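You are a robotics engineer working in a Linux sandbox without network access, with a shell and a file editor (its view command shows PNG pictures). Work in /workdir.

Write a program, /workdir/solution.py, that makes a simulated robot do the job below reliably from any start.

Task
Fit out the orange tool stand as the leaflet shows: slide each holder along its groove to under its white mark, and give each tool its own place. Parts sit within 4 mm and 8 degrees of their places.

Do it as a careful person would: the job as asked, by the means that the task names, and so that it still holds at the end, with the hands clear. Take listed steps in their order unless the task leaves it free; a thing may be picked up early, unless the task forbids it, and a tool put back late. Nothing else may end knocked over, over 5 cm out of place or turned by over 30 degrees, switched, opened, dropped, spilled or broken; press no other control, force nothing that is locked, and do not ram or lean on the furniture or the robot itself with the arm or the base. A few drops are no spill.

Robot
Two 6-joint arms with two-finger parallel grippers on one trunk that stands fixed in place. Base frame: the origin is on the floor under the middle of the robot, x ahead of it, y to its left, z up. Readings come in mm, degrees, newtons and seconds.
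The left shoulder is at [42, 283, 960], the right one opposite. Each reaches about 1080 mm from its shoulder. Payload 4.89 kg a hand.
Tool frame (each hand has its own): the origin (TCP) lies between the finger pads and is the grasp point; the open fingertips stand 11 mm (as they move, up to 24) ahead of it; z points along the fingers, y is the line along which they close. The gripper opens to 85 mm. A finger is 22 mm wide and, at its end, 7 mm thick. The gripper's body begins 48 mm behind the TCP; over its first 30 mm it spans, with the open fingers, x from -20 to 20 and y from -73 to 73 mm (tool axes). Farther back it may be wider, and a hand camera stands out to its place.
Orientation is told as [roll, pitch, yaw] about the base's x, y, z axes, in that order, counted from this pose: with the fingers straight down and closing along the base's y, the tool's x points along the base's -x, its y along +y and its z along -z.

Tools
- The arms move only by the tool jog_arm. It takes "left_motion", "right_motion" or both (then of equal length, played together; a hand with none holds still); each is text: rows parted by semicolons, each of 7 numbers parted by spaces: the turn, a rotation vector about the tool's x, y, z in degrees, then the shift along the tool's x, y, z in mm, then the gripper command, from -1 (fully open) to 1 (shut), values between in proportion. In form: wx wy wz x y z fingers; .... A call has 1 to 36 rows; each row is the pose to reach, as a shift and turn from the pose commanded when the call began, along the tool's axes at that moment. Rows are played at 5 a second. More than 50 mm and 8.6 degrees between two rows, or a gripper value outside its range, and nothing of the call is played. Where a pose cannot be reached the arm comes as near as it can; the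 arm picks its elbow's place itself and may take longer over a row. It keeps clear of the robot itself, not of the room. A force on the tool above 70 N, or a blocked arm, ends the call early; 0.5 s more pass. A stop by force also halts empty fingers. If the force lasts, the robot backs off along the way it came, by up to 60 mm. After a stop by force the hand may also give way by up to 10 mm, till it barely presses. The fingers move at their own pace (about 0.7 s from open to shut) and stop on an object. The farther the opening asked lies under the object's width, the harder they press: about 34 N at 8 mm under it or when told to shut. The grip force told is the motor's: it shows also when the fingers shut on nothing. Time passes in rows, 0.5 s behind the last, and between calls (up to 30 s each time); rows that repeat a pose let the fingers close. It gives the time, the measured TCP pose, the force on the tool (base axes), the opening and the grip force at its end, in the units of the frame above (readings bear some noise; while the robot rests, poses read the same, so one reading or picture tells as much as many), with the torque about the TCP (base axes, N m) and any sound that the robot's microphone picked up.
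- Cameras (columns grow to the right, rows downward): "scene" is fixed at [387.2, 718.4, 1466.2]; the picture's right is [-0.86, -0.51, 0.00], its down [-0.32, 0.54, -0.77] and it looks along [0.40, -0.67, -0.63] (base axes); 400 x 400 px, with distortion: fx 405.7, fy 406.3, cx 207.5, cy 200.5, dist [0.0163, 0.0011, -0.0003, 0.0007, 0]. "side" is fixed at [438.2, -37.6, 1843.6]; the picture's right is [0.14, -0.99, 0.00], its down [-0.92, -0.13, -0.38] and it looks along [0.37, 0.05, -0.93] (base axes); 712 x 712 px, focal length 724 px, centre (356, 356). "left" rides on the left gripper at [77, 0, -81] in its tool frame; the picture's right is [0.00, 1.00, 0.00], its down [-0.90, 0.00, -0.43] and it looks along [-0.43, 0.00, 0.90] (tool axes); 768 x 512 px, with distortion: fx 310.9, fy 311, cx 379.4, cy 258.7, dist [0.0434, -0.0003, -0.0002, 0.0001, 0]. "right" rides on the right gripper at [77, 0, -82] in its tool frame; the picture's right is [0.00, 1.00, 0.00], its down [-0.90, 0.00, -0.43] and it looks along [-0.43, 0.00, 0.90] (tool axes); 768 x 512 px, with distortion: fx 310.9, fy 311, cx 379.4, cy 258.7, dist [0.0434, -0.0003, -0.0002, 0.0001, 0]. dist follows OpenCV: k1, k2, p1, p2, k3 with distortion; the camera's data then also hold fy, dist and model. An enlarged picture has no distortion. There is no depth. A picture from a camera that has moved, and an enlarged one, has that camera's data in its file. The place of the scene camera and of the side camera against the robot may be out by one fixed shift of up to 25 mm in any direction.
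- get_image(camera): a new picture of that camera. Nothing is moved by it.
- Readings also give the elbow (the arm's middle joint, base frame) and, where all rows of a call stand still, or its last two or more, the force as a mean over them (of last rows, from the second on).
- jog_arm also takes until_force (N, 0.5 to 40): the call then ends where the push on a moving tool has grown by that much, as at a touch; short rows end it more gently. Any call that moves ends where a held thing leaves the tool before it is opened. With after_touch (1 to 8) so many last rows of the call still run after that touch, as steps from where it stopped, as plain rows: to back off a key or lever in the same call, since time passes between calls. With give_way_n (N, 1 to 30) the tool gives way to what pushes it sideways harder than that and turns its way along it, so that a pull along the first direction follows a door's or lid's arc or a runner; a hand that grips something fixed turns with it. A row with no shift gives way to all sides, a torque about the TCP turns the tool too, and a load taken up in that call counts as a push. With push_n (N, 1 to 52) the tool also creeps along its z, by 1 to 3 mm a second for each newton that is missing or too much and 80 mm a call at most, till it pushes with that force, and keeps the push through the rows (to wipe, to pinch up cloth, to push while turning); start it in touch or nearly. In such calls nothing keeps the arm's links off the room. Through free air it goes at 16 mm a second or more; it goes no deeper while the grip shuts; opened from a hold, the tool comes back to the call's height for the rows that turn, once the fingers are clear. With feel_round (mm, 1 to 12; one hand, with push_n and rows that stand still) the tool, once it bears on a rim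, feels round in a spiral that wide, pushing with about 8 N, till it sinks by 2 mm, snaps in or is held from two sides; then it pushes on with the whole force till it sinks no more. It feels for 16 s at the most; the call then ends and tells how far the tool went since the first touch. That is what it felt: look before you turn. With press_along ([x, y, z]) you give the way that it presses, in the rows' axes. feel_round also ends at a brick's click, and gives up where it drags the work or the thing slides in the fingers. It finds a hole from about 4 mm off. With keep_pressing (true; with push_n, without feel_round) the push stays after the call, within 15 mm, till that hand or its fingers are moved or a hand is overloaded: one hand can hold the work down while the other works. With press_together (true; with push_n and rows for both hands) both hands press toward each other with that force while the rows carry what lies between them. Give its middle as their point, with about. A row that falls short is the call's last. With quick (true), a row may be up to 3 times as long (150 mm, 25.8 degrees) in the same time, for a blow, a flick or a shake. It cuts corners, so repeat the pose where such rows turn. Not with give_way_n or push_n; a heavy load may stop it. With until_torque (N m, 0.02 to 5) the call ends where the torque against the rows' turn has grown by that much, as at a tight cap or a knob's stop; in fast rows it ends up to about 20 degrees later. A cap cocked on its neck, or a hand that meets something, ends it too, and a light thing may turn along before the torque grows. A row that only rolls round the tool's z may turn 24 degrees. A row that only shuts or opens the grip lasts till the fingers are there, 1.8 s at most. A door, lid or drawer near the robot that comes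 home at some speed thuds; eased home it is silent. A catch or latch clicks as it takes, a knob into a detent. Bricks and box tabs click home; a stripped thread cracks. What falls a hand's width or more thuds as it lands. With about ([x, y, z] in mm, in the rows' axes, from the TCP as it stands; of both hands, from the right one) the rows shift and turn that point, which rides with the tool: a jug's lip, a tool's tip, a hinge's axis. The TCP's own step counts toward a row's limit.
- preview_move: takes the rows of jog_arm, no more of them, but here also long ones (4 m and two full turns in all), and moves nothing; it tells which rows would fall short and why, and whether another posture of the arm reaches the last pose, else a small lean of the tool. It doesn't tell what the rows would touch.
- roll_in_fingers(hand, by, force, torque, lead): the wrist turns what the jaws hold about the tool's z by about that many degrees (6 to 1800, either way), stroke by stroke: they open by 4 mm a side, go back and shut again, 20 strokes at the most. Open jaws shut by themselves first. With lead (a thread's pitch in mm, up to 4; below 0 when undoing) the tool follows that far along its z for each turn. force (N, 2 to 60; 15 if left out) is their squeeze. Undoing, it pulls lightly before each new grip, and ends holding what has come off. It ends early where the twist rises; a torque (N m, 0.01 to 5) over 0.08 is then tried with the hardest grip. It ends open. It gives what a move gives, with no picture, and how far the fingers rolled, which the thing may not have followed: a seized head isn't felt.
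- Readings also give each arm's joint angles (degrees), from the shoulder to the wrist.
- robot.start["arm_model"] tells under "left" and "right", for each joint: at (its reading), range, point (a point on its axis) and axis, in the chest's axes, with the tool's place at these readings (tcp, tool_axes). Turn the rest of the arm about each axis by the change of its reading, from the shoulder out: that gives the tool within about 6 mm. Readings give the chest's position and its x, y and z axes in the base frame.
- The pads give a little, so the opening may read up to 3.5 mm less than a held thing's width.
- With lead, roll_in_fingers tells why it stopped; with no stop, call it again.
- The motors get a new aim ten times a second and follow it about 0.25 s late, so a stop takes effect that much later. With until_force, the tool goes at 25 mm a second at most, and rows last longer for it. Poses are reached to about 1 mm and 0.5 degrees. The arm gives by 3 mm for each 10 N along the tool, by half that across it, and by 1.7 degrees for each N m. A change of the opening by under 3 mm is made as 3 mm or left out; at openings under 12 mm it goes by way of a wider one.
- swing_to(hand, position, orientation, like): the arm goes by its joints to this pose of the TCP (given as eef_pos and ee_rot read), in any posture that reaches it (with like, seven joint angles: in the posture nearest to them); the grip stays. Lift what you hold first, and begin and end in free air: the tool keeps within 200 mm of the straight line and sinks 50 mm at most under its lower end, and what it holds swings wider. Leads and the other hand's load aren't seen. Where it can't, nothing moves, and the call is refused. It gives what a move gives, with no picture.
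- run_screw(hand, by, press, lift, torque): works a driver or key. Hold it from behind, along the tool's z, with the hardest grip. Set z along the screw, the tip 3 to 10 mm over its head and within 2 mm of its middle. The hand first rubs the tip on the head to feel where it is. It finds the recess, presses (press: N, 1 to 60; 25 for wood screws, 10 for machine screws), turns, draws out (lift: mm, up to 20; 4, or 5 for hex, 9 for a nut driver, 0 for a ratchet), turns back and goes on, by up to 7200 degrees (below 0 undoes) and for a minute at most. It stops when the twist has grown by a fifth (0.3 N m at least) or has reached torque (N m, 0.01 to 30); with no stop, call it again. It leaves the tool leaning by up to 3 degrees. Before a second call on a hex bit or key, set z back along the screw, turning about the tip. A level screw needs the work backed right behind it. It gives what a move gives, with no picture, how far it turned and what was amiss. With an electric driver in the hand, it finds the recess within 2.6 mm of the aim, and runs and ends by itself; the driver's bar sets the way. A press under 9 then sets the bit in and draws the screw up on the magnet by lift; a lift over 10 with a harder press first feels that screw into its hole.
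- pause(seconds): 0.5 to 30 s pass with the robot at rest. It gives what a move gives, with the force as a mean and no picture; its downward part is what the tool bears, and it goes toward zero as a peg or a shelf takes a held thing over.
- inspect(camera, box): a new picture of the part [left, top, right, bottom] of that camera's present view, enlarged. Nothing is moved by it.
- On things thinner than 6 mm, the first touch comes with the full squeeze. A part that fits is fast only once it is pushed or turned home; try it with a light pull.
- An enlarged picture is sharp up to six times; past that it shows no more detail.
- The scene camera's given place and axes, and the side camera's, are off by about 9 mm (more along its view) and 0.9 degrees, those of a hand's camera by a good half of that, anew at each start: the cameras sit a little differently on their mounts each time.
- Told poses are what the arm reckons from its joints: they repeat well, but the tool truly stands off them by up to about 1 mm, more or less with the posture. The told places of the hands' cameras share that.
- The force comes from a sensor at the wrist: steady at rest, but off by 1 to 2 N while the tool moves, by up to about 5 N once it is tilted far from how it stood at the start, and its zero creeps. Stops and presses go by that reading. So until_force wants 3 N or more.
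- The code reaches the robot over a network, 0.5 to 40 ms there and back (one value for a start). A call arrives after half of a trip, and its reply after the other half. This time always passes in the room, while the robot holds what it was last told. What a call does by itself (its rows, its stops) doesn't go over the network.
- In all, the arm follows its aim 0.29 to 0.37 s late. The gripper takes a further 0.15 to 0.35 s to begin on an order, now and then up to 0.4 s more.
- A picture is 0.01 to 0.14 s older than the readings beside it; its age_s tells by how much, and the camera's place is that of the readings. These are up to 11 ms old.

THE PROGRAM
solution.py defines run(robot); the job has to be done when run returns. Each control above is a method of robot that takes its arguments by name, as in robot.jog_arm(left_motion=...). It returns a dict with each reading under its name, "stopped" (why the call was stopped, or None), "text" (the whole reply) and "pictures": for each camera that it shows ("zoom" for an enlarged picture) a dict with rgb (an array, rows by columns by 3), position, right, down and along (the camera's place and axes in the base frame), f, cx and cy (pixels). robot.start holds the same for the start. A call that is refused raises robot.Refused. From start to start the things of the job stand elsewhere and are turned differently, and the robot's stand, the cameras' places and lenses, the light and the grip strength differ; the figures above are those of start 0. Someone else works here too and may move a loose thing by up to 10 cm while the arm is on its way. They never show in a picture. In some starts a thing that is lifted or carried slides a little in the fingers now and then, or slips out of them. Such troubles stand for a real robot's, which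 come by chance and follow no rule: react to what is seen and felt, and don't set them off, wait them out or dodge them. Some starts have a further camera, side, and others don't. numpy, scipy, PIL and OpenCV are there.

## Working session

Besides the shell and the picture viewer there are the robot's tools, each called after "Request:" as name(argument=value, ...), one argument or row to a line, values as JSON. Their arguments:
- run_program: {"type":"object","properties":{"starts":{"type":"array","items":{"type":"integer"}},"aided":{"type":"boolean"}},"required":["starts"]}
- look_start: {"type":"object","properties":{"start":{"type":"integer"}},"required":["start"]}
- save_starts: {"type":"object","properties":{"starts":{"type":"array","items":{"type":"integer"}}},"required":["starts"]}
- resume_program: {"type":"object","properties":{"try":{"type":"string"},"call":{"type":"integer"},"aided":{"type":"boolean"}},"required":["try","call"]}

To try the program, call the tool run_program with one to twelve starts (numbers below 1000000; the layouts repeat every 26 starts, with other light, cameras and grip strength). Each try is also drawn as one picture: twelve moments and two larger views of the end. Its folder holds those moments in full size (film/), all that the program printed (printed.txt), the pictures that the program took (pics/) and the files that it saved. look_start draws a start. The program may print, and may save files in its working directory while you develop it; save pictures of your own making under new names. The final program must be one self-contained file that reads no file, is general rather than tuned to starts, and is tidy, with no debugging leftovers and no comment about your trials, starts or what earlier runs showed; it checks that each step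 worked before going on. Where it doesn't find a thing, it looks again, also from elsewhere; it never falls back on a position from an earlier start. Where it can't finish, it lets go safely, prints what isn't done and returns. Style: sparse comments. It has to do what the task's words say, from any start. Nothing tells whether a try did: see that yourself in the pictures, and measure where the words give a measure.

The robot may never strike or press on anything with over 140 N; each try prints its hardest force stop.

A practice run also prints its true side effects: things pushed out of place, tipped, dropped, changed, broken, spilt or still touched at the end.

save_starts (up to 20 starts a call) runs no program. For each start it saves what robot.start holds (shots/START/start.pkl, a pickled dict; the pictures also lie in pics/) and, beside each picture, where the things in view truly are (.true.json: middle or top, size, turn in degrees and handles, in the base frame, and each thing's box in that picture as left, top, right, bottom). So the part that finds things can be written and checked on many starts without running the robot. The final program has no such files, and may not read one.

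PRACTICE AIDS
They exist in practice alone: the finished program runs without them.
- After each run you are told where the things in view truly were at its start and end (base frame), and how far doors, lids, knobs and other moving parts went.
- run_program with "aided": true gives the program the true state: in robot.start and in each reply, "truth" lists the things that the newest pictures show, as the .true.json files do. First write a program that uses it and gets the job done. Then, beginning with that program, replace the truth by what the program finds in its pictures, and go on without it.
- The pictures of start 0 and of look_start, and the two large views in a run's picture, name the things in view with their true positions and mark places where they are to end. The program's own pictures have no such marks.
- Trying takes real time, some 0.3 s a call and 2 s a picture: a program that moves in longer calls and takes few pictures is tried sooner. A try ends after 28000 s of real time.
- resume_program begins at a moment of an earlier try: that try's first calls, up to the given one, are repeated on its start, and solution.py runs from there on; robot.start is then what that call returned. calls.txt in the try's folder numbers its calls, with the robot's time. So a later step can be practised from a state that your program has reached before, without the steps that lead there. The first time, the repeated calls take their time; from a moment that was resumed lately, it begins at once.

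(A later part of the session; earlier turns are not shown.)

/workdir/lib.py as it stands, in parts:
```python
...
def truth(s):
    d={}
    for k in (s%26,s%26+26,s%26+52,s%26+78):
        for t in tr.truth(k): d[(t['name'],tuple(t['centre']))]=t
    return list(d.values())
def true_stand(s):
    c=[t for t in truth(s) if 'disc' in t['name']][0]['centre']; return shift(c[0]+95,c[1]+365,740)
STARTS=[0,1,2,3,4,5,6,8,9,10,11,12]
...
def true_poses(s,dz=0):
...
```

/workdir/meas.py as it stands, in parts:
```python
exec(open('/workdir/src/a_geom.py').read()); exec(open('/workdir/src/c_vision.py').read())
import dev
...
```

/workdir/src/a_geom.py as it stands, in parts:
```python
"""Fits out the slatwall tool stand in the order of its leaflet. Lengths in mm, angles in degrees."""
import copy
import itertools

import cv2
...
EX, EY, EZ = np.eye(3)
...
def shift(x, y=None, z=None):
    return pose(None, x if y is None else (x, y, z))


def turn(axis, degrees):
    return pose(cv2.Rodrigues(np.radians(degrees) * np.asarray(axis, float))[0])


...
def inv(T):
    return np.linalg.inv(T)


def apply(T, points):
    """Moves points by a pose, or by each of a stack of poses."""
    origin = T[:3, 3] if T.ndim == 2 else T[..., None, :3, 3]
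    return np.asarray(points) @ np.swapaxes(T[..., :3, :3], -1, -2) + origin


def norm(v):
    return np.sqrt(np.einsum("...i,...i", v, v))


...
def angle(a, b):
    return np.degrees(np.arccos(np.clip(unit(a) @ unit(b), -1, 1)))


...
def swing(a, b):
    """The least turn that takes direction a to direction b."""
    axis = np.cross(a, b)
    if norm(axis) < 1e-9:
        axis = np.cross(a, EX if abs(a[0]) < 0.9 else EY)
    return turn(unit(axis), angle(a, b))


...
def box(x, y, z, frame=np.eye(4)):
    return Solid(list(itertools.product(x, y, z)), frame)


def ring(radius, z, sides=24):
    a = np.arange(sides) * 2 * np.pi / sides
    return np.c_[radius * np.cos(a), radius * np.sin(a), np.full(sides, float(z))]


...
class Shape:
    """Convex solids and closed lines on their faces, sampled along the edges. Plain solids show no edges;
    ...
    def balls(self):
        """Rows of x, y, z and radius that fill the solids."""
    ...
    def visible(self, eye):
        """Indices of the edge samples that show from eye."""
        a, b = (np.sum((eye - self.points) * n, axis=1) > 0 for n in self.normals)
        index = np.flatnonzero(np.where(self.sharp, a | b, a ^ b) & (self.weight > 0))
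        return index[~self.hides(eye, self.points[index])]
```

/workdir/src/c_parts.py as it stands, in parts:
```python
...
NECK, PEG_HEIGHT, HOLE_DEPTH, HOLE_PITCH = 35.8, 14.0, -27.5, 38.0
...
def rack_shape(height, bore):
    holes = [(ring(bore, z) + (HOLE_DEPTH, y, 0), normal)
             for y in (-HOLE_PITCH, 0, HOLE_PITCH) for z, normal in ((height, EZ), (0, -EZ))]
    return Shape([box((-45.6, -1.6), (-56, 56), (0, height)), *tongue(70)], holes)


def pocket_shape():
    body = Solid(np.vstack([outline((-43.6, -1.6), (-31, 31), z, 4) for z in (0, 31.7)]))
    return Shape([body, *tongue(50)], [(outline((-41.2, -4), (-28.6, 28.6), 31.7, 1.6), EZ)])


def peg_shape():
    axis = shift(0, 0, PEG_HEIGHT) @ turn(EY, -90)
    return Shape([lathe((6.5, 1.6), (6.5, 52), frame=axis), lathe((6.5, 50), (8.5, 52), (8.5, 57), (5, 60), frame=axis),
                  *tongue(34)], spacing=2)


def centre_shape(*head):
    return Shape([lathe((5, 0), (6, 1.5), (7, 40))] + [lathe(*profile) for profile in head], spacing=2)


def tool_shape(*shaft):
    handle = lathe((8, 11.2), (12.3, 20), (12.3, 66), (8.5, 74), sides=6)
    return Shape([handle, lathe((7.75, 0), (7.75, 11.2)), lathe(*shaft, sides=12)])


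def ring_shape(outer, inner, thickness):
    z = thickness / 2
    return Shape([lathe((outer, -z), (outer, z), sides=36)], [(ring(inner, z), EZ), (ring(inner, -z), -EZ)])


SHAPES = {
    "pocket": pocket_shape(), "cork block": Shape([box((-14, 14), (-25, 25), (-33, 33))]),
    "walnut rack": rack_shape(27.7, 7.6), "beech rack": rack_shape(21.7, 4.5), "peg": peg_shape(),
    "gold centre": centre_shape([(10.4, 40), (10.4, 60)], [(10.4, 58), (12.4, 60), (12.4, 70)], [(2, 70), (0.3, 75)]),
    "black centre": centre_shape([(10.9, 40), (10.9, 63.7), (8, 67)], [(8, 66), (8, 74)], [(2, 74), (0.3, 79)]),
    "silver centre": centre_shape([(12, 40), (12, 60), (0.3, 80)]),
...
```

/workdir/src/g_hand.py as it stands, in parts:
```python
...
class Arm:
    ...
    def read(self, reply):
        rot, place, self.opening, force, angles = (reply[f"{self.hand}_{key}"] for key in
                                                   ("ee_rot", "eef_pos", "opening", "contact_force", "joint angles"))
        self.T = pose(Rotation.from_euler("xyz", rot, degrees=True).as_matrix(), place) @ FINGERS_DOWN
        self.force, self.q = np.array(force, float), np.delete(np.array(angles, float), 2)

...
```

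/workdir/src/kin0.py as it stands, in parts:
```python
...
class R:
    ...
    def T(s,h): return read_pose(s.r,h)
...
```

```bash
cd /workdir && cat src/g_hand.py src/h_job.py lib.py dev_survey.py build.py
```

```text
# ---------------------------------------------------------------- moving

class Trouble(Exception):
    """A step did not go as planned."""


class Dropped(Trouble):
    pass


STRIDE = np.array([14, 14, 9, 5, 5, 3.0])


class Arm:
    """One arm: its readings, the pose it was last told, its camera and what it holds."""

    def __init__(self, robot, hand, rng):
        self.robot, self.hand, self.rng = robot, hand, rng
        self.mount, self.asked = np.eye(4), WIDE_OPEN
        self.other = self.load = self.hold = None
        self.read(robot.start)
        self.aim = self.T
        self.side = FLIP[hand][1, 1]
        self.rest = joints(hand, shift(400, 560 * self.side, 1170) @ FINGERS_DOWN)[0]

    def read(self, reply):
        rot, place, self.opening, force, angles = (reply[f"{self.hand}_{key}"] for key in
                                                   ("ee_rot", "eef_pos", "opening", "contact_force", "joint angles"))
        self.T = pose(Rotation.from_euler("xyz", rot, degrees=True).as_matrix(), place) @ FINGERS_DOWN
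        self.force, self.q = np.array(force, float), np.delete(np.array(angles, float), 2)

    def look(self, at=None, zoom=1.0):
        """A picture of the camera's whole view, or an enlarged one round a point."""
        picture = self.robot.start["pictures"][self.hand]
        size = np.array(picture["rgb"].shape[1::-1])
        corner = np.zeros(2)
        if at is not None:
            local = apply(inv(self.T @ CAMERA @ self.mount), at)
            corner = np.clip(local[:2] / local[2] * picture["f"] + size / 2 - size / zoom / 2, 0, size - size / zoom)
        reply = self.robot.inspect(camera=self.hand, box=[int(v) for v in (*corner, *(corner + size / zoom))])
        balls = [arm.balls(arm.q[None], arm.opening)[0] for arm in (self, self.other)]
        return View(reply["pictures"]["zoom"], self.mount, np.vstack([balls[0][:-3], balls[1]]))

    def play(self, poses, **options):
        """Takes the tool through the poses. Returns False if it was stopped on the way."""
        while poses:
            back, rows = inv(self.aim), []
            for T in poses[:36]:
                if apart(self.aim, T)[1] > 150:
                    break
                step = back @ T
                rows.append(" ".join(f"{v:.4f}" for v in (*np.degrees(rotvec(step)), *step[:3, 3], 1 - self.asked / 42.5)))
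            reply = self.robot.jog_arm(**{self.hand + "_motion": ";".join(rows)}, **options)
            self.read(reply)
            self.aim, poses = self.T if reply["stopped"] else poses[len(rows) - 1], poses[len(rows):]
            if self.load and self.opening < self.held_width - 4.5 and self.opening < self.asked + 3:
                raise Dropped(f"the {self.load.name} left the fingers")
            if reply["stopped"]:
                return False
            distance, degrees = apart(self.aim, self.T)
            if distance > 8 or degrees > 4:
                self.aim = self.T
                return False
        return True

    def grip(self, opening):
        self.asked = float(np.clip(opening, 0, WIDE_OPEN))
        self.play([self.aim])

    def line(self, T, step=40.0, **options):
        distance, degrees = apart(self.aim, T)
        return self.play(blend(self.aim, T, int(max(distance / step, degrees / min(step, 7))) + 1) + [T], **options)

    def balls(self, q, opening, load=None):
        """The arm, the balls of a load in the tool's frame, and the gripper, for rows of joint angles."""
        T = tool_poses(self.hand, q)
        carried = [] if load is None else [moved(T, load)]
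        return np.concatenate([arm_balls(self.hand, q), *carried, moved(T, gripper(opening))], axis=1)

    def own_gap(self, balls, other_q):
        """How far these balls keep from the trunk, the arm's own links and the other arm."""
        body = np.concatenate([balls[:, :33], balls[:, -9:]], axis=1)
        other = self.other.balls(other_q[None], WIDE_OPEN)
        return np.min([(balls[:, 20:, 0] - balls[:, 20:, 3]).min(axis=1) - 200,
                       ball_gaps(balls[:, -3:], balls[:, :24]) + 5, ball_gaps(balls[:, -12:-3], balls[:, :19]) - 20,
                       ball_gaps(body, np.concatenate([other[:, :33], other[:, -9:]], axis=1)) - 45], axis=0)

    def clearance(self, q, bodies):
        load = moved(self.hold, self.load.balls) if self.load else None
        balls = self.balls(q, max(self.opening, self.asked), load)
        return np.minimum(gaps(balls, bodies).min(axis=1, initial=FAR), self.own_gap(balls, self.other.q))

    def way(self, goal, bodies, allowed=None):
        """Joint angles to pass on a free way to goal, or None. allowed tells where the tool may go."""
        ends = np.array([self.q, goal])
        tips, room = tool_poses(self.hand, ends)[:, :3, 3], self.clearance(ends, bodies)

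        def free(q):
            places = tool_poses(self.hand, q)[:, :3, 3]
            away = norm(places[:, None] - tips)
            good = self.clearance(q, bodies) > np.minimum((room - 1 + 0.12 * away).min(axis=1), 16)
            return good if allowed is None else good & (allowed(places) | (away.min(axis=1) < 60))

        def free_between(a, b):
            q = np.linspace(a, b, int(norm((b - a) * STRIDE) / 14) + 3)
            return free(q[::4]).all() and free(q).all()

        if free_between(*ends):
            return [goal]
        for count in 120, 400:
            share = np.clip(self.rng.uniform(-0.5, 1.5, (count, 1)), 0, 1)
            T = tool_poses(self.hand, ends[0] + share * (ends[1] - ends[0]))
            size = self.rng.uniform(0.1, 1, (count, 1))
            T[:, :3, 3] += size * self.rng.uniform((-220, -150, -20), (60, 150, 300), (count, 3))
            T[:, :3, :3] = Rotation.from_rotvec(0.2 * size * self.rng.normal(size=(count, 3))).as_matrix() @ T[:, :3, :3]
            q = joints(self.hand, T)
            q = q[~np.isnan(q[:, 0])]
            nodes = np.vstack([ends, q[free(q)]])
            cost, known = norm((nodes[:, None] - nodes) * STRIDE) + 150, set()
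            for _ in range(3 * count):
                before, path = dijkstra(cost, indices=0, return_predecessors=True)[1], [1]
                while path[-1] > 0:
                    path.append(before[path[-1]])
                if path[-1] < 0:
                    break
                for i, j in sorted(zip(path, path[1:]), key=lambda edge: cost[edge]):
                    if (i, j) not in known and not free_between(nodes[i], nodes[j]):
                        cost[i, j] = cost[j, i] = 0
                        break
                    known.add((i, j))
                else:
                    return list(nodes[path[-2::-1]])
        return None

    def travel(self, goal, bodies, allowed=None):
        """Goes through free air to the joint angles goal."""
        way = self.way(goal, bodies, allowed)
        if way is None:
            raise Trouble("there is no free way for the arm")
        poses = []
        for a, b in zip([self.q] + way, way):
            share = np.linspace(0, 1, 41)
            fine = tool_poses(self.hand, a + share[:, None] * (b - a))
            time = np.cumsum([0] + [max(d / 45, r / 7.7, 1e-6) for d, r in map(apart, fine, fine[1:])])
            steps = np.r_[0.4, np.ones(int(time[-1])), 0.5, 0.15]
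            share = np.interp(np.cumsum(steps) / steps.sum() * time[-1], time, share)
            poses += list(tool_poses(self.hand, a + share[:, None] * (b - a)))
        if not self.play(poses + poses[-1:]):
            raise Trouble("the arm was stopped on its way")


# ---------------------------------------------------------------- the job

def worth(rays, distance):
    """How much a camera at the end of each ray tells: the most from near and from above."""
    length = norm(rays)
    return np.minimum(distance / length, 1) ** 1.5 * np.clip(rays[..., 2] / length / 0.8, 0, 1) ** 2


class Workshop:
    """What is known of the bench, and how to learn more by looking."""

    def __init__(self, robot):
        self.rng = np.random.default_rng(1)
        self.left, self.right = self.arms = [Arm(robot, hand, self.rng) for hand in HANDS]
        self.left.other, self.right.other = self.right, self.left
        self.fixed = {name: Body(name, shape) for name, shape in furniture().items()}
        self.board = self.fixed["board"]
        self.parts = {}
        self.unexplored = Body("unexplored bench", plain(box((-282, 411), (-451, 960), (0, 115))))

    def bodies(self, *but):
        everything = [*self.fixed.values(), *self.parts.values(), self.unexplored]
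        return [body for body in everything if body.T is not None and body not in but]

    def park(self, arm):
        if np.abs(arm.q - arm.rest).max() > 3:
            arm.travel(arm.rest, self.bodies())

    def go(self, arm, q):
        self.park(arm.other)
        arm.travel(q, self.bodies(arm.load))

    def vantage(self, arms, points, need, distance, used=()):
        """The arm and joint angles from which a camera sees the most of the points, from a new side."""
        count, rng = 4000, self.rng
        target = points[rng.choice(len(points), count, p=need / need.sum())]
        along = unit(rng.normal(size=(count, 3)) * (0.5, 0.5, 0) + (0.2, 0, -1))
        right = unit(np.cross(rng.normal(size=(count, 3)), along))
        eyes = target - along * distance * rng.uniform(0.85, 1.3, (count, 1))
        cameras = np.tile(np.eye(4), (count, 1, 1))
        cameras[:, :3] = np.stack([right, np.cross(along, right), along, eyes], axis=-1)
        cameras = cameras @ turn(EX, -12)
        options = []
        for arm in arms:
            q = joints(arm.hand, cameras @ inv(CAMERA))
            index = np.flatnonzero(~np.isnan(q[:, 0]))
            local = apply(inv(cameras[index]), points)
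            x, y = local[..., 0] / local[..., 2], local[..., 1] / local[..., 2]
            seen = (local[..., 2] > 0) & (np.abs(x) < 1.0) & (y > -0.68) & (y < 0.15)
            a, b = apply(inv(self.board.T), eyes[index])[:, None] - 9 * EX, apply(inv(self.board.T), points) - 9 * EX
            cross = a + (b - a) * (a[..., :1] / (a - b)[..., :1])
            seen &= (a[..., 0] * b[..., 0] > 0) | (np.abs(cross[..., 1]) > BOARD_END + 12) | (cross[..., 2] > BOARD_TOP + 20)
            gain = (seen * worth(eyes[index, None] - points, distance)) @ need
            gain *= np.exp(-norm((q[index] - arm.q) * STRIDE) / 3000) * (1 - 0.5 * strain(q[index]))
            for view in used:
                gain *= np.clip(norm(eyes[index] - view.T[:3, 3]) / (0.5 * distance), 0.1, 1)
            options += [(g, arm, q[i]) for g, i in zip(gain, index) if g > 0]
        options.sort(key=lambda option: -option[0])
        for gain, arm, q in options[:300]:
            balls = arm.balls(q[None], WIDE_OPEN)
            if min(gaps(balls, self.bodies()).min(), arm.own_gap(balls, arm.other.rest)[0]) > 18:
                return gain, arm, q
        return 0, None, None

    def locate_stand(self):
        views = []
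        for pitch, yaw in (-35, -12), (-20, 15), (-45, -35):
            for arm in self.arms:
                T = shift(540, 270 * arm.side, 1150) @ turn(EZ, yaw * arm.side) @ turn(EY, pitch) @ FINGERS_DOWN
                arm.asked = WIDE_OPEN
                arm.travel(joints(arm.hand, T)[0], [])
            views += [arm.look() for arm in self.arms]
            self.board.T = find_stand(views, self.rng)
            if self.calibrate(views):
                return views
        raise Trouble("the orange stand is not to be seen")

    def calibrate(self, views):
        found = calibrate(views, self.board, self.fixed["feet"].shape, [arm.mount for arm in self.arms])
        for body in self.fixed.values():
            body.T = self.board.T
        return found

    def bench_points(self, spacing):
        x, y = np.meshgrid(np.arange(BENCH_LOW[0] + 15, BENCH_HIGH[0], spacing), np.arange(BENCH_LOW[1] + 15, 560, spacing))
        points = apply(self.board.T, np.c_[x.ravel(), y.ravel(), np.full(x.size, 15.0)])
        return points[self.board.shape.distance(apply(inv(self.board.T), points)) > 12]

    def survey(self):
        views = self.locate_stand()
        self.unexplored.T = self.board.T
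        points = self.bench_points(35)
        x, y = apply(inv(self.board.T), points)[:, :2].T
        need, close = np.where(x < 0, 1.0, np.where(y > 0, 1.0, 0.5)), []
        for arm in self.arms:
            for _ in range(5):
                mine = np.clip(0.5 + arm.side * y / 200, 0, 1)
                gain, _, q = self.vantage([arm], points, need * mine, 300, close)
                if gain < 2:
                    break
                self.go(arm, q)
                close.append(arm.look())
                need = need * (1 - 0.6 * worth(close[-1].T[:3, 3] - points, 300) * close[-1].shows(points, [self.board]))
        self.calibrate(views + close)
        self.unexplored.T = None
        return views + close


def run(robot):
    Workshop(robot).survey()
import glob,json,sys,time,os
for _f in sorted(glob.glob('/workdir/src/[a-h]_*.py')): exec(compile(open(_f).read(),_f,'exec'))
from mont import mont
np.set_printoptions(precision=2,suppress=True,linewidth=200)
def picture(f):
    j=json.load(open(f[:-4]+'.json')); j['rgb']=cv2.imread(f)[...,::-1]; return j
def overlay(view,shape,T,others=(),crop=True,size=500,flip=True):
    im=(255*(view.rgb[...,::-1]/255.)**0.7).astype(np.uint8).copy()
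    i=shape.visible(apply(inv(T),view.T[:3,3])); P=apply(T,shape.points[i]); P=P[view.shows(P,others)]
    px=view.project(P)
    lo=np.maximum(px.min(0)-15,0).astype(int) if crop and len(px) else np.zeros(2,int); hi=np.minimum(px.max(0)+15,view.size).astype(int) if crop and len(px) else view.size
    s=size/max(hi-lo); im=cv2.resize(im[lo[1]:hi[1],lo[0]:hi[0]],None,fx=s,fy=s,interpolation=cv2.INTER_CUBIC)
    for p in (px-lo+0.5)*s-0.5: cv2.circle(im,(int(p[0]*16),int(p[1]*16)),14,(0,255,0),-1,cv2.LINE_AA,4)
    return im[::-1,::-1].copy() if flip else im
def six(T): return np.r_[np.degrees(rotvec(T)),T[:3,3]]
import pickle,tr
def survey(run):
    d=pickle.load(open(glob.glob(f'/workdir/runs/{run}/survey.pkl')[0],'rb')); M=d['mounts']; V=[]
    for v in d['views']:
        T=v['told']; V.append(View(dict(rgb=cv2.imdecode(v['png'],1),f=v['f'],cx=v['c'][0],cy=v['c'][1],right=T[:3,0],down=T[:3,1],along=T[:3,2],position=T[:3,3]),M[v['hand']],v['balls']))
    return V,M,d['board']
def truth(s):
    d={}
    for k in (s%26,s%26+26,s%26+52,s%26+78):
        for t in tr.truth(k): d[(t['name'],tuple(t['centre']))]=t
    return list(d.values())
def true_stand(s):
    c=[t for t in truth(s) if 'disc' in t['name']][0]['centre']; return shift(c[0]+95,c[1]+365,740)
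STARTS=[0,1,2,3,4,5,6,8,9,10,11,12]
NAMES={'beech tool rack':'beech rack','walnut centre rack':'walnut rack','slatwall peg':'peg','black slatwall pocket':'pocket','red bradawl':'red tool','green scriber':'green tool','blue file':'blue tool','silver cone centre':'silver centre','black cup centre':'black centre','gold ring centre':'gold centre','small sanding disc':'disc','yellow tape roll':'tape','small cork block':'cork block'}
def true_poses(s,dz=0):
    out=[]
    for t in truth(s):
        n=NAMES.get(t['name'])
        if not n: continue
        R=turn(EZ,t['yaw']+90)
        if n=='peg': R=R@turn(EY,-5.4)
        if 'tool' in n: R=R@turn(EY,-90)@turn(EZ,90)
        if n=='cork block': R=R@turn(EZ,-90)@turn(EX,90)@turn(EZ,90)
        if n=='disc': R=R@turn(EY,-90)
        out.append((n,shift(np.array(t['centre'])+[0,0,dz])@R@shift(-SHAPES[n].middle)))
    return out
def run(robot):
    import pickle,time
    np.set_printoptions(precision=2,suppress=True,linewidth=200)
    t=time.process_time()
    w=Workshop(robot); views=w.survey()
    six=lambda T: np.r_[np.degrees(rotvec(T)),T[:3,3]]
    print(len(views),six(w.board.T),six(w.left.mount),six(w.right.mount),time.process_time()-t)
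    pickle.dump(dict(board=w.board.T,mounts=[a.mount for a in w.arms],views=[dict(png=cv2.imencode('.png',v.rgb)[1],f=v.f,c=v.centre,told=v.told,balls=v.balls,hand=int(v.mount is w.right.mount)) for v in views]),open('survey.pkl','wb'))
import glob,sys
src=''.join(open(f).read() for f in sorted(glob.glob('/workdir/src/[a-h]_*.py')))
for extra in sys.argv[1:]: src+='\n\n'+open(extra).read()
open('/workdir/solution.py','w').write(src)
print(len(src.splitlines()),'lines')
```

```bash
cd /workdir && cat tr.py mont.py && ls runs start0 start0/pics shots | head -120 && ls runs/010_start0 && python3 -c "
exec(open('/workdir/lib.py').read())
for s in STARTS:
    S=inv(true_stand(s))
    print(s,true_stand(s)[:3,3],'; '.join(f'{n} {np.round(apply(S@T,SHAPES[n].middle)[:2]).astype(int)}' for n,T in true_poses(s)))
"
```

```text
import json,glob,pickle,sys
def truth(s):
    d={}
    for f in glob.glob(f'/workdir/shots/{s}/pics/*.true.json'):
        for t in json.load(open(f))['things']:
            d[(t['name'],tuple(t['centre']))]=t
    return list(d.values())
if __name__=='__main__':
  for s in map(int,sys.argv[1:]):
    st=pickle.load(open(f'shots/{s}/start.pkl','rb'))
    print('---',s,st['left_eef_pos'],st['right_eef_pos'],st['left_ee_rot'],st['right_ee_rot'],st['chest position'],list(st['pictures']), st['pictures']['left']['f'],st['pictures']['left']['rgb'].shape,st['pictures']['scene']['rgb'].shape, st['pictures']['scene']['position'])
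    print('; '.join(f"{t['name'].replace('slatwall ','').replace('small ','')} {[int(c) for c in t['centre']]} {t['yaw']:.0f}" for t in sorted(truth(s),key=lambda t:t['name'])))
import sys,cv2,numpy as np,os
def mont(files,out,cols=2,scale=1.0,flip=False,gamma=1.0):
    ims=[]
    for f in files:
        im=cv2.imread(f) if isinstance(f,str) else f
        if flip: im=im[::-1,::-1].copy()
        if gamma!=1: im=(255*(im/255.)**gamma).astype(np.uint8)
        if scale!=1: im=cv2.resize(im,None,fx=scale,fy=scale,interpolation=cv2.INTER_AREA)
        if isinstance(f,str): cv2.putText(im,os.path.basename(f),(5,15),0,0.5,(255,255,0),1)
        ims.append(im)
    h=max(i.shape[0] for i in ims);w=max(i.shape[1] for i in ims)
    rows=(len(ims)+cols-1)//cols
    M=np.zeros((rows*h,cols*w,3),np.uint8)
    for k,im in enumerate(ims): M[k//cols*h:k//cols*h+im.shape[0],k%cols*w:k%cols*w+im.shape[1]]=im
    cv2.imwrite(out,M)
if __name__=='__main__':
    import argparse,glob
    a=argparse.ArgumentParser();a.add_argument('run');a.add_argument('n',nargs='+');a.add_argument('-c',type=int,default=2);a.add_argument('-s',type=float,default=1);a.add_argument('-f',action='store_true');a.add_argument('-g',type=float,default=1);a.add_argument('-o',default='/tmp/m.png')
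    a=a.parse_args()
    mont([glob.glob(f'/workdir/runs/{a.run}*/pics/{int(n):03d}_*.png')[0] for n in a.n],a.o,a.c,a.s,a.f,a.g)
runs:
002_start0
004_start0
005_start0
006_start0
006_start26
007_start0
008_start0
008_start1
008_start5
009_start5
010_start0
010_start1
010_start10
010_start11
010_start12
010_start2
010_start3
010_start4
010_start5
010_start6
010_start8
010_start9

shots:
0
1
10
11
12
2
26
27
3
31
4
5
53
57
6
7
8
83
9

start0:
pics

start0/pics:
000_left.json
000_left.png
000_right.json
000_right.png
000_scene.json
000_scene.png
000_side.json
000_side.png
calls.txt
film
film.png
pics
printed.txt
solution.py
survey.pkl
0 [878.   0. 740.] beech rack [-117  350]; walnut rack [-240  399]; peg [-215   14]; peg [ -82 -136]; pocket [-176 -225]; red tool [-66 -36]; green tool [-145  207]; blue tool [-139  140]; silver centre [-193  251]; black centre [ 26 299]; gold centre [-108  451]; disc [ -95 -365]; tape [-222 -357]; cork block [ -36 -244]; walnut rack [-240  398]; peg [-215   13]; green tool [-145  206]; black centre [ 26 298]; cork block [ -36 -245]
1 [978.   0. 740.] beech rack [-103  336]; walnut rack [-188  277]; peg [-212  -31]; peg [-108  -57]; pocket [-224 -200]; red tool [-67  42]; green tool [-158  148]; blue tool [-154   94]; silver centre [92 55]; black centre [-86 440]; gold centre [-53 200]; disc [ -95 -365]; tape [-211 -357]; cork block [  -1 -313]
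2 [878. 100. 740.] beech rack [-121  354]; walnut rack [-217  357]; peg [ -74 -125]; peg [-139  -37]; pocket [  25 -282]; red tool [-175   29]; green tool [-156  176]; blue tool [-151   93]; silver centre [-233  241]; black centre [-42 -63]; gold centre [ 34 266]; disc [ -95 -365]; tape [-191 -326]; cork block [-158 -205]
3 [928.   0. 740.] beech rack [-115  300]; walnut rack [-233  327]; peg [-155  -46]; peg [-176 -164]; pocket [  96 -266]; red tool [-177   37]; green tool [-181  189]; blue tool [-127  108]; silver centre [-21 219]; black centre [ 39 370]; gold centre [-141  437]; disc [ -95 -365]; tape [-218 -362]; cork block [-102 -258]
4 [928. 100. 740.] beech rack [-134  339]; walnut rack [-218  354]; peg [-89 -41]; peg [-214  -64]; pocket [ 102 -286]; red tool [-170   43]; green tool [-111  155]; blue tool [-154   94]; silver centre [-183  221]; black centre [-105  467]; gold centre [121 299]; disc [ -95 -365]; tape [-205 -335]; cork block [ -65 -268]
5 [928. 100. 740.] beech rack [-144  311]; walnut rack [ 59 363]; peg [ -89 -138]; peg [-189 -172]; pocket [  12 -285]; red tool [-190   43]; green tool [-110  174]; blue tool [-168  100]; black centre [-66 500]; gold centre [-39  72]; disc [ -95 -365]; tape [ -22 -385]; cork block [-174 -263]; beech rack [-144  310]; green tool [-110  173]; cork block [-174 -264]
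6 [878.   0. 740.] beech rack [-139  344]; walnut rack [-174  225]; peg [-91 -61]; peg [-209  -30]; pocket [-217 -200]; red tool [-191   36]; green tool [-115  152]; blue tool [-139   89]; silver centre [ 74 209]; black centre [ 68 374]; gold centre [-85 451]; disc [ -95 -365]; tape [  16 -310]; cork block [-146 -305]
8 [878. -50. 740.] beech rack [-135  302]; walnut rack [-253  293]; peg [-194  -33]; peg [-214 -144]; pocket [-44 -60]; red tool [-124   33]; green tool [-164  162]; blue tool [-134   93]; silver centre [-186  451]; black centre [191 193]; gold centre [ 89 428]; disc [ -95 -365]; tape [  52 -325]; cork block [ -73 -273]
9 [878.   0. 740.] beech rack [-122  267]; walnut rack [-188  393]; peg [-79 -20]; peg [-115 -128]; pocket [-225 -225]; red tool [-165   51]; green tool [-175  154]; blue tool [-176   99]; silver centre [76 86]; black centre [-189  267]; gold centre [ 75 407]; disc [ -95 -365]; tape [-213 -360]; cork block [ -28 -296]
10 [878. -50. 740.] beech rack [-166  330]; walnut rack [144 255]; peg [-118  -39]; peg [-212  -36]; pocket [-192 -225]; red tool [-159   39]; green tool [-126  146]; blue tool [-154   94]; silver centre [-134  432]; black centre [163 321]; gold centre [-99 195]; disc [ -95 -365]; tape [-215 -326]; cork block [ -22 -265]
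11 [878. -50. 740.] beech rack [172 330]; walnut rack [-188  402]; peg [ -93 -123]; peg [-70 -59]; pocket [-193 -179]; red tool [-192   21]; green tool [-163  173]; blue tool [-141  102]; silver centre [-171  271]; black centre [-251  232]; gold centre [-24 113]; disc [ -95 -365]; tape [-213 -334]; cork block [ -32 -291]
12 [928.  50. 740.] beech rack [-124  335]; walnut rack [-207  367]; peg [-180  -45]; peg [-177 -172]; pocket [  33 -293]; red tool [-114   37]; green tool [-159  150]; blue tool [-172   92]; silver centre [119 302]; black centre [ 29 320]; gold centre [-180  206]; disc [ -95 -365]; tape [-188 -266]; cork block [ -71 -245]
```

View /workdir/start0/pics/000_side.png

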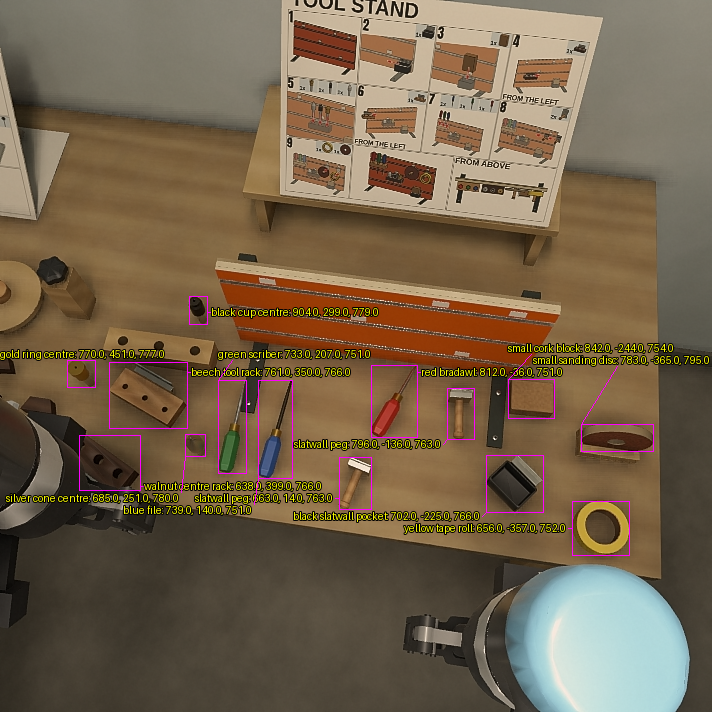

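```bash
cd /workdir && git init -q . 2>/dev/null; printf 'runs\nshots\npics\nstart0\n__pycache__\n' > .gitignore; mv src/d_arm.py src/c_arm.py; mv src/c_parts.py src/d_parts.py; mv src/h_job.py src/h_shop.py; mv src/kin0.py /tmp/; sed -i 's/\[a-h\]_/[a-k]_/' lib.py build.py
python3 - <<'E'
import re
s=open('/workdir/src/d_parts.py').read()
s=s[:s.index('SHAPES = {')]
s+='''def spins(count, *flips):
    """The turns about z, and the half turns about other axes, that leave a part as it was."""
    turns = [turn(EZ, 360 * k / count) for k in range(count)]
    return np.array(turns + [T @ turn(axis, 180) for axis in flips for T in turns])


class Model:
    """A kind of part. paint is its colour against the bench's and the spread of that, seen at the core points.
    It is laid out with the direction down downward. A grip is a middle, a closing axis, a width and a cost."""

    def __init__(self, shape, paint, core, down, grips, symmetries=spins(1)):
        self.shape, self.paint, self.core, self.grips = shape, np.array(paint), np.array(core, float), grips
        self.symmetries, self.balls = symmetries, shape.balls()
        self.round = len(symmetries) >= 24
        self.rests = self.resting_poses(down)

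    def resting_poses(self, down):
        """The poses in which it can stay on the bench with its core over the origin, the usual one first."""
        planes = ConvexHull(self.shape.extent).equations
        middle = np.average(self.balls[:, :3], axis=0, weights=self.balls[:, 3] ** 2)
        feet = middle - (planes @ np.r_[middle, 1])[:, None] * planes[:, :3]
        steady = planes[(feet @ planes[:, :3].T + planes[:, 3]).max(axis=1) < 0.3, :3]
        downs = [min(steady, key=lambda normal: angle(normal, down)) if np.max(steady @ down) > 0.99 else down]
        for normal in steady:
            if np.max(self.symmetries[:, :3, :3] @ normal @ np.transpose(downs)) < 0.96:
                downs.append(normal)
        turns = [swing(normal, -EZ) for normal in downs]
        return [shift(*-apply(T, self.core).mean(axis=0)[:2], -apply(T, self.shape.extent)[:, 2].min()) @ T for T in turns]

    @functools.cached_property
    def outlines(self):
        """For each of DIRECTIONS, evenly picked edge points that show from there, and the edges' directions."""
        rows = []
        for direction in DIRECTIONS:
            index = self.shape.visible(self.shape.middle + 300 * direction)
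            length = np.cumsum(self.shape.weight[index] * norm(np.cross(self.shape.along[index], direction)))
            rows.append(index[np.searchsorted(length, (np.arange(40) + 0.5) / 40 * length[-1])])
        return self.shape.points[rows].astype(np.float32), self.shape.along[rows].astype(np.float32)


def directions(count):
    z, a = np.linspace(-1, 1, 2 * count + 1)[1::2], 2.39996 * np.arange(count)
    return np.c_[np.sqrt(1 - z * z) * np.cos(a), np.sqrt(1 - z * z) * np.sin(a), z]


DIRECTIONS = directions(120)


def rack_model(height, bore, paint):
    grips = [((-23.6, side * y, height / 2), EX, 44, 0) for y in (47, 51) for side in (-1, 1)]
    grips += [((-0.8, 0, 40), EY, 70, 3), ((-30, 19, height / 2), EZ, height, 1), ((-30, -19, height / 2), EZ, height, 1)]
    return Model(rack_shape(height, bore), paint, [(-30, y, 12) for y in (-47, -19, 19, 47)], -EZ, grips)


def centre_model(paint, width, levels, *head):
    grips = [((0, 0, z), EY, width, 0) for z in levels] + [((0, 0, 24), EY, 13.2, 1)]
    return Model(centre_shape(*head), paint, [(0, 0, 50), (0, 0, 60)], -EZ, grips, spins(24))


def tool_model(paint, *shaft):
    grips = [((0, 0, z), EX, 24.6, 0) for z in (36, 50)] + [((0, 0, 43), EY, 21.3, 0)]
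    return Model(tool_shape(*shaft), paint, [(0, 0, z) for z in (25, 40, 55)], -EY, grips, spins(6))


def models():
    wood = (0, 0.085, 0.075), (0.3, 0.035, 0.04)
    return {
        "red tool": tool_model([(-0.8, 0.92, -0.15), (0.4, 0.25, 0.12)], (2, 0), (2, -50), (0.3, -60)),
        "green tool": tool_model([(0, -0.7, 0.2), (0.35, 0.2, 0.15)], (2.25, 0), (2.25, -65), (0.3, -75)),
        "blue tool": tool_model([(-0.35, -0.52, -0.78), (0.35, 0.15, 0.15)], (3, 0), (1.6, -85)),
        "tape": Model(ring_shape(38, 25, 24), [(0.1, 0, 0.5), (0.5, 0.08, 0.25)], ring(31.5, 0, 8), -EZ,
                      [((0, 0, 0), EY, 75, 0), ((0, 31.5, 0), EY, 13, 1), ((0, 31.5, 0), EZ, 24, 1)], spins(24, EX)),
        "disc": Model(ring_shape(50, 13, 12), [(-0.8, 0.25, 0.04), (0.5, 0.15, 0.08)], ring(35, 0, 8), -EX,
                      [((0, y, 0), EZ, 12, 0) for y in (33, 40)], spins(24)),
        "gold centre": centre_model([(-0.35, 0.16, 0.7), (0.45, 0.14, 0.25)], 24.8, (63,), [(10.4, 40), (10.4, 60)],
                                    [(10.4, 58), (12.4, 60), (12.4, 70)], [(2, 70), (0.3, 75)]),
        "walnut rack": rack_model(27.7, 7.6, [(-0.8, 0.07, -0.11), (0.4, 0.06, 0.08)]),
        "pocket": Model(pocket_shape(), [(-0.7, -0.13, -0.22), (0.4, 0.08, 0.12)], [(-24, y, 16) for y in (-15, 0, 15)], -EZ,
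                        [((-25, 0, 18), EY, 62, 0), ((-21.8, 0, 15), EX, 43.6, 1)]),
        "beech rack": rack_model(21.7, 4.5, wood),
        "cork block": Model(Shape([box((-14, 14), (-25, 25), (-33, 33))]), wood,
                            [(0, y, z) for y in (-10, 10) for z in (-15, 15)], -EX,
                            [((0, 0, z), axis, width, 0) for z in (5, 19) for axis, width in ((EY, 50), (EX, 28))]
                            + [((0, 0, 0), EZ, 66, 0)], spins(2, EX)),
        "black centre": centre_model([(-1.2, -0.04, -0.11), (0.45, 0.08, 0.1)], 21.8, (54,),
                                     [(10.9, 40), (10.9, 63.7), (8, 67)], [(8, 66), (8, 74)], [(2, 74), (0.3, 79)]),
        "silver centre": centre_model([(-0.43, -0.03, -0.09), (0.25, 0.07, 0.09)], 24, (52,), [(12, 40), (12, 60), (0.3, 80)]),
        "peg": Model(peg_shape(), wood, [(x, 0, PEG_HEIGHT) for x in (-22, -36, -50)], -EZ,
                     [((-30, 0, PEG_HEIGHT), axis, 13, 0) for axis in (EY, EZ)] + [((-0.8, 0, 28), EY, 34, 2)])}


class Part(Body):
    def __init__(self, name, model):
        super().__init__(name, model.shape)
        self.model, self.placed = model, False
'''
open('/workdir/src/d_parts.py','w').write(s)
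s=open('/workdir/src/a_geom.py').read()
s=s.replace('import copy\n','import copy\nimport functools\n')
open('/workdir/src/a_geom.py','w').write(s)
s=open('/workdir/lib.py').read()
s=s.replace("from mont import mont\n","from mont import mont\nMODELS=models(); SHAPES={k:m.shape for k,m in MODELS.items()}\n")
open('/workdir/lib.py','w').write(s)
E
python3 -c "
import time;t=time.time()
exec(open('/workdir/lib.py').read())
print(time.time()-t)
for k,m in MODELS.items():
    t=time.time(); m.outlines
    print(k,len(m.balls),[np.round(-T[2,:3],2).tolist() for T in m.rests],round(time.time()-t,2))
print(sorted({t['name'] for t in truth(0)}))
print([t for t in truth(0) if 'cork' in t['name']][0])
"
```

```text
0.865659236907959
red tool 20 [[-0.0, -1.0, -0.0], [0.0, -0.0, 1.0], [-0.0, -0.0, -1.0]] 0.04
green tool 22 [[-0.0, -1.0, -0.0], [0.0, -0.0, 1.0], [-0.0, -0.0, -1.0]] 0.04
blue tool 24 [[-0.0, -1.0, -0.0], [0.0, -0.0, 1.0], [-0.0, -0.0, -1.0]] 0.04
tape 25 [[-0.0, -0.0, -1.0], [1.0, -0.09, -0.0]] 0.02
disc 121 [[-1.0, -0.09, 0.0], [-0.0, -0.0, -1.0], [0.0, -0.0, 1.0]] 0.02
gold centre 15 [[-0.0, -0.0, -1.0], [0.99, -0.13, -0.1], [0.36, -0.15, 0.92], [0.0, -0.0, 1.0]] 0.05
walnut rack 192 [[-0.0, -0.0, -1.0], [-1.0, -0.0, -0.0], [-0.0, -1.0, -0.0], [-0.0, 1.0, -0.0], [-0.42, -0.0, 0.91], [0.98, -0.0, -0.22]] 0.05
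pocket 144 [[-0.0, -0.0, -1.0], [-0.16, -0.78, 0.6], [0.55, -0.83, -0.05], [-0.16, 0.78, 0.6], [0.55, 0.83, -0.05], [-0.0, -1.0, -0.0], [-0.37, -0.0, 0.93], [-1.0, -0.0, -0.0], [0.98, -0.0, -0.22], [-0.0, 1.0, -0.0]] 0.04
beech rack 177 [[-0.0, -0.0, -1.0], [-1.0, -0.0, -0.0], [-0.0, -1.0, -0.0], [-0.0, 1.0, -0.0], [-0.5, -0.0, 0.87], [0.98, -0.0, -0.22]] 0.05
cork block 24 [[-1.0, -0.0, -0.0], [-0.0, -0.0, -1.0], [-0.0, -1.0, -0.0]] 0.01
black centre 16 [[-0.0, -0.0, -1.0], [-0.99, -0.13, -0.0], [0.0, -0.0, 1.0]] 0.05
silver centre 7 [[-0.0, -0.0, -1.0], [-0.79, -0.61, -0.0], [0.0, -0.0, 1.0]] 0.03
peg 98 [[-0.1, -0.0, -1.0], [-0.15, -0.99, -0.0], [-0.15, 0.99, -0.0], [-0.42, -0.0, 0.91], [-0.45, -0.54, 0.71], [-0.45, 0.54, 0.71], [0.98, -0.0, -0.22]] 0.07
['beech tool rack', 'black cup centre', 'black slatwall pocket', 'blue file', 'gold ring centre', 'green scriber', 'red bradawl', 'silver cone centre', 'slatwall peg', 'small cork block', 'small sanding disc', 'walnut centre rack', 'yellow tape roll']
{'name': 'small cork block', 'centre': [842.0, -244.0, 754.0], 'size': [50.0, 28.0, 66.0], 'yaw': 3.0, 'tilt': 90, 'foot_top_z': [740.0, 768.0], 'box': [123, 311, 173, 340]}
```

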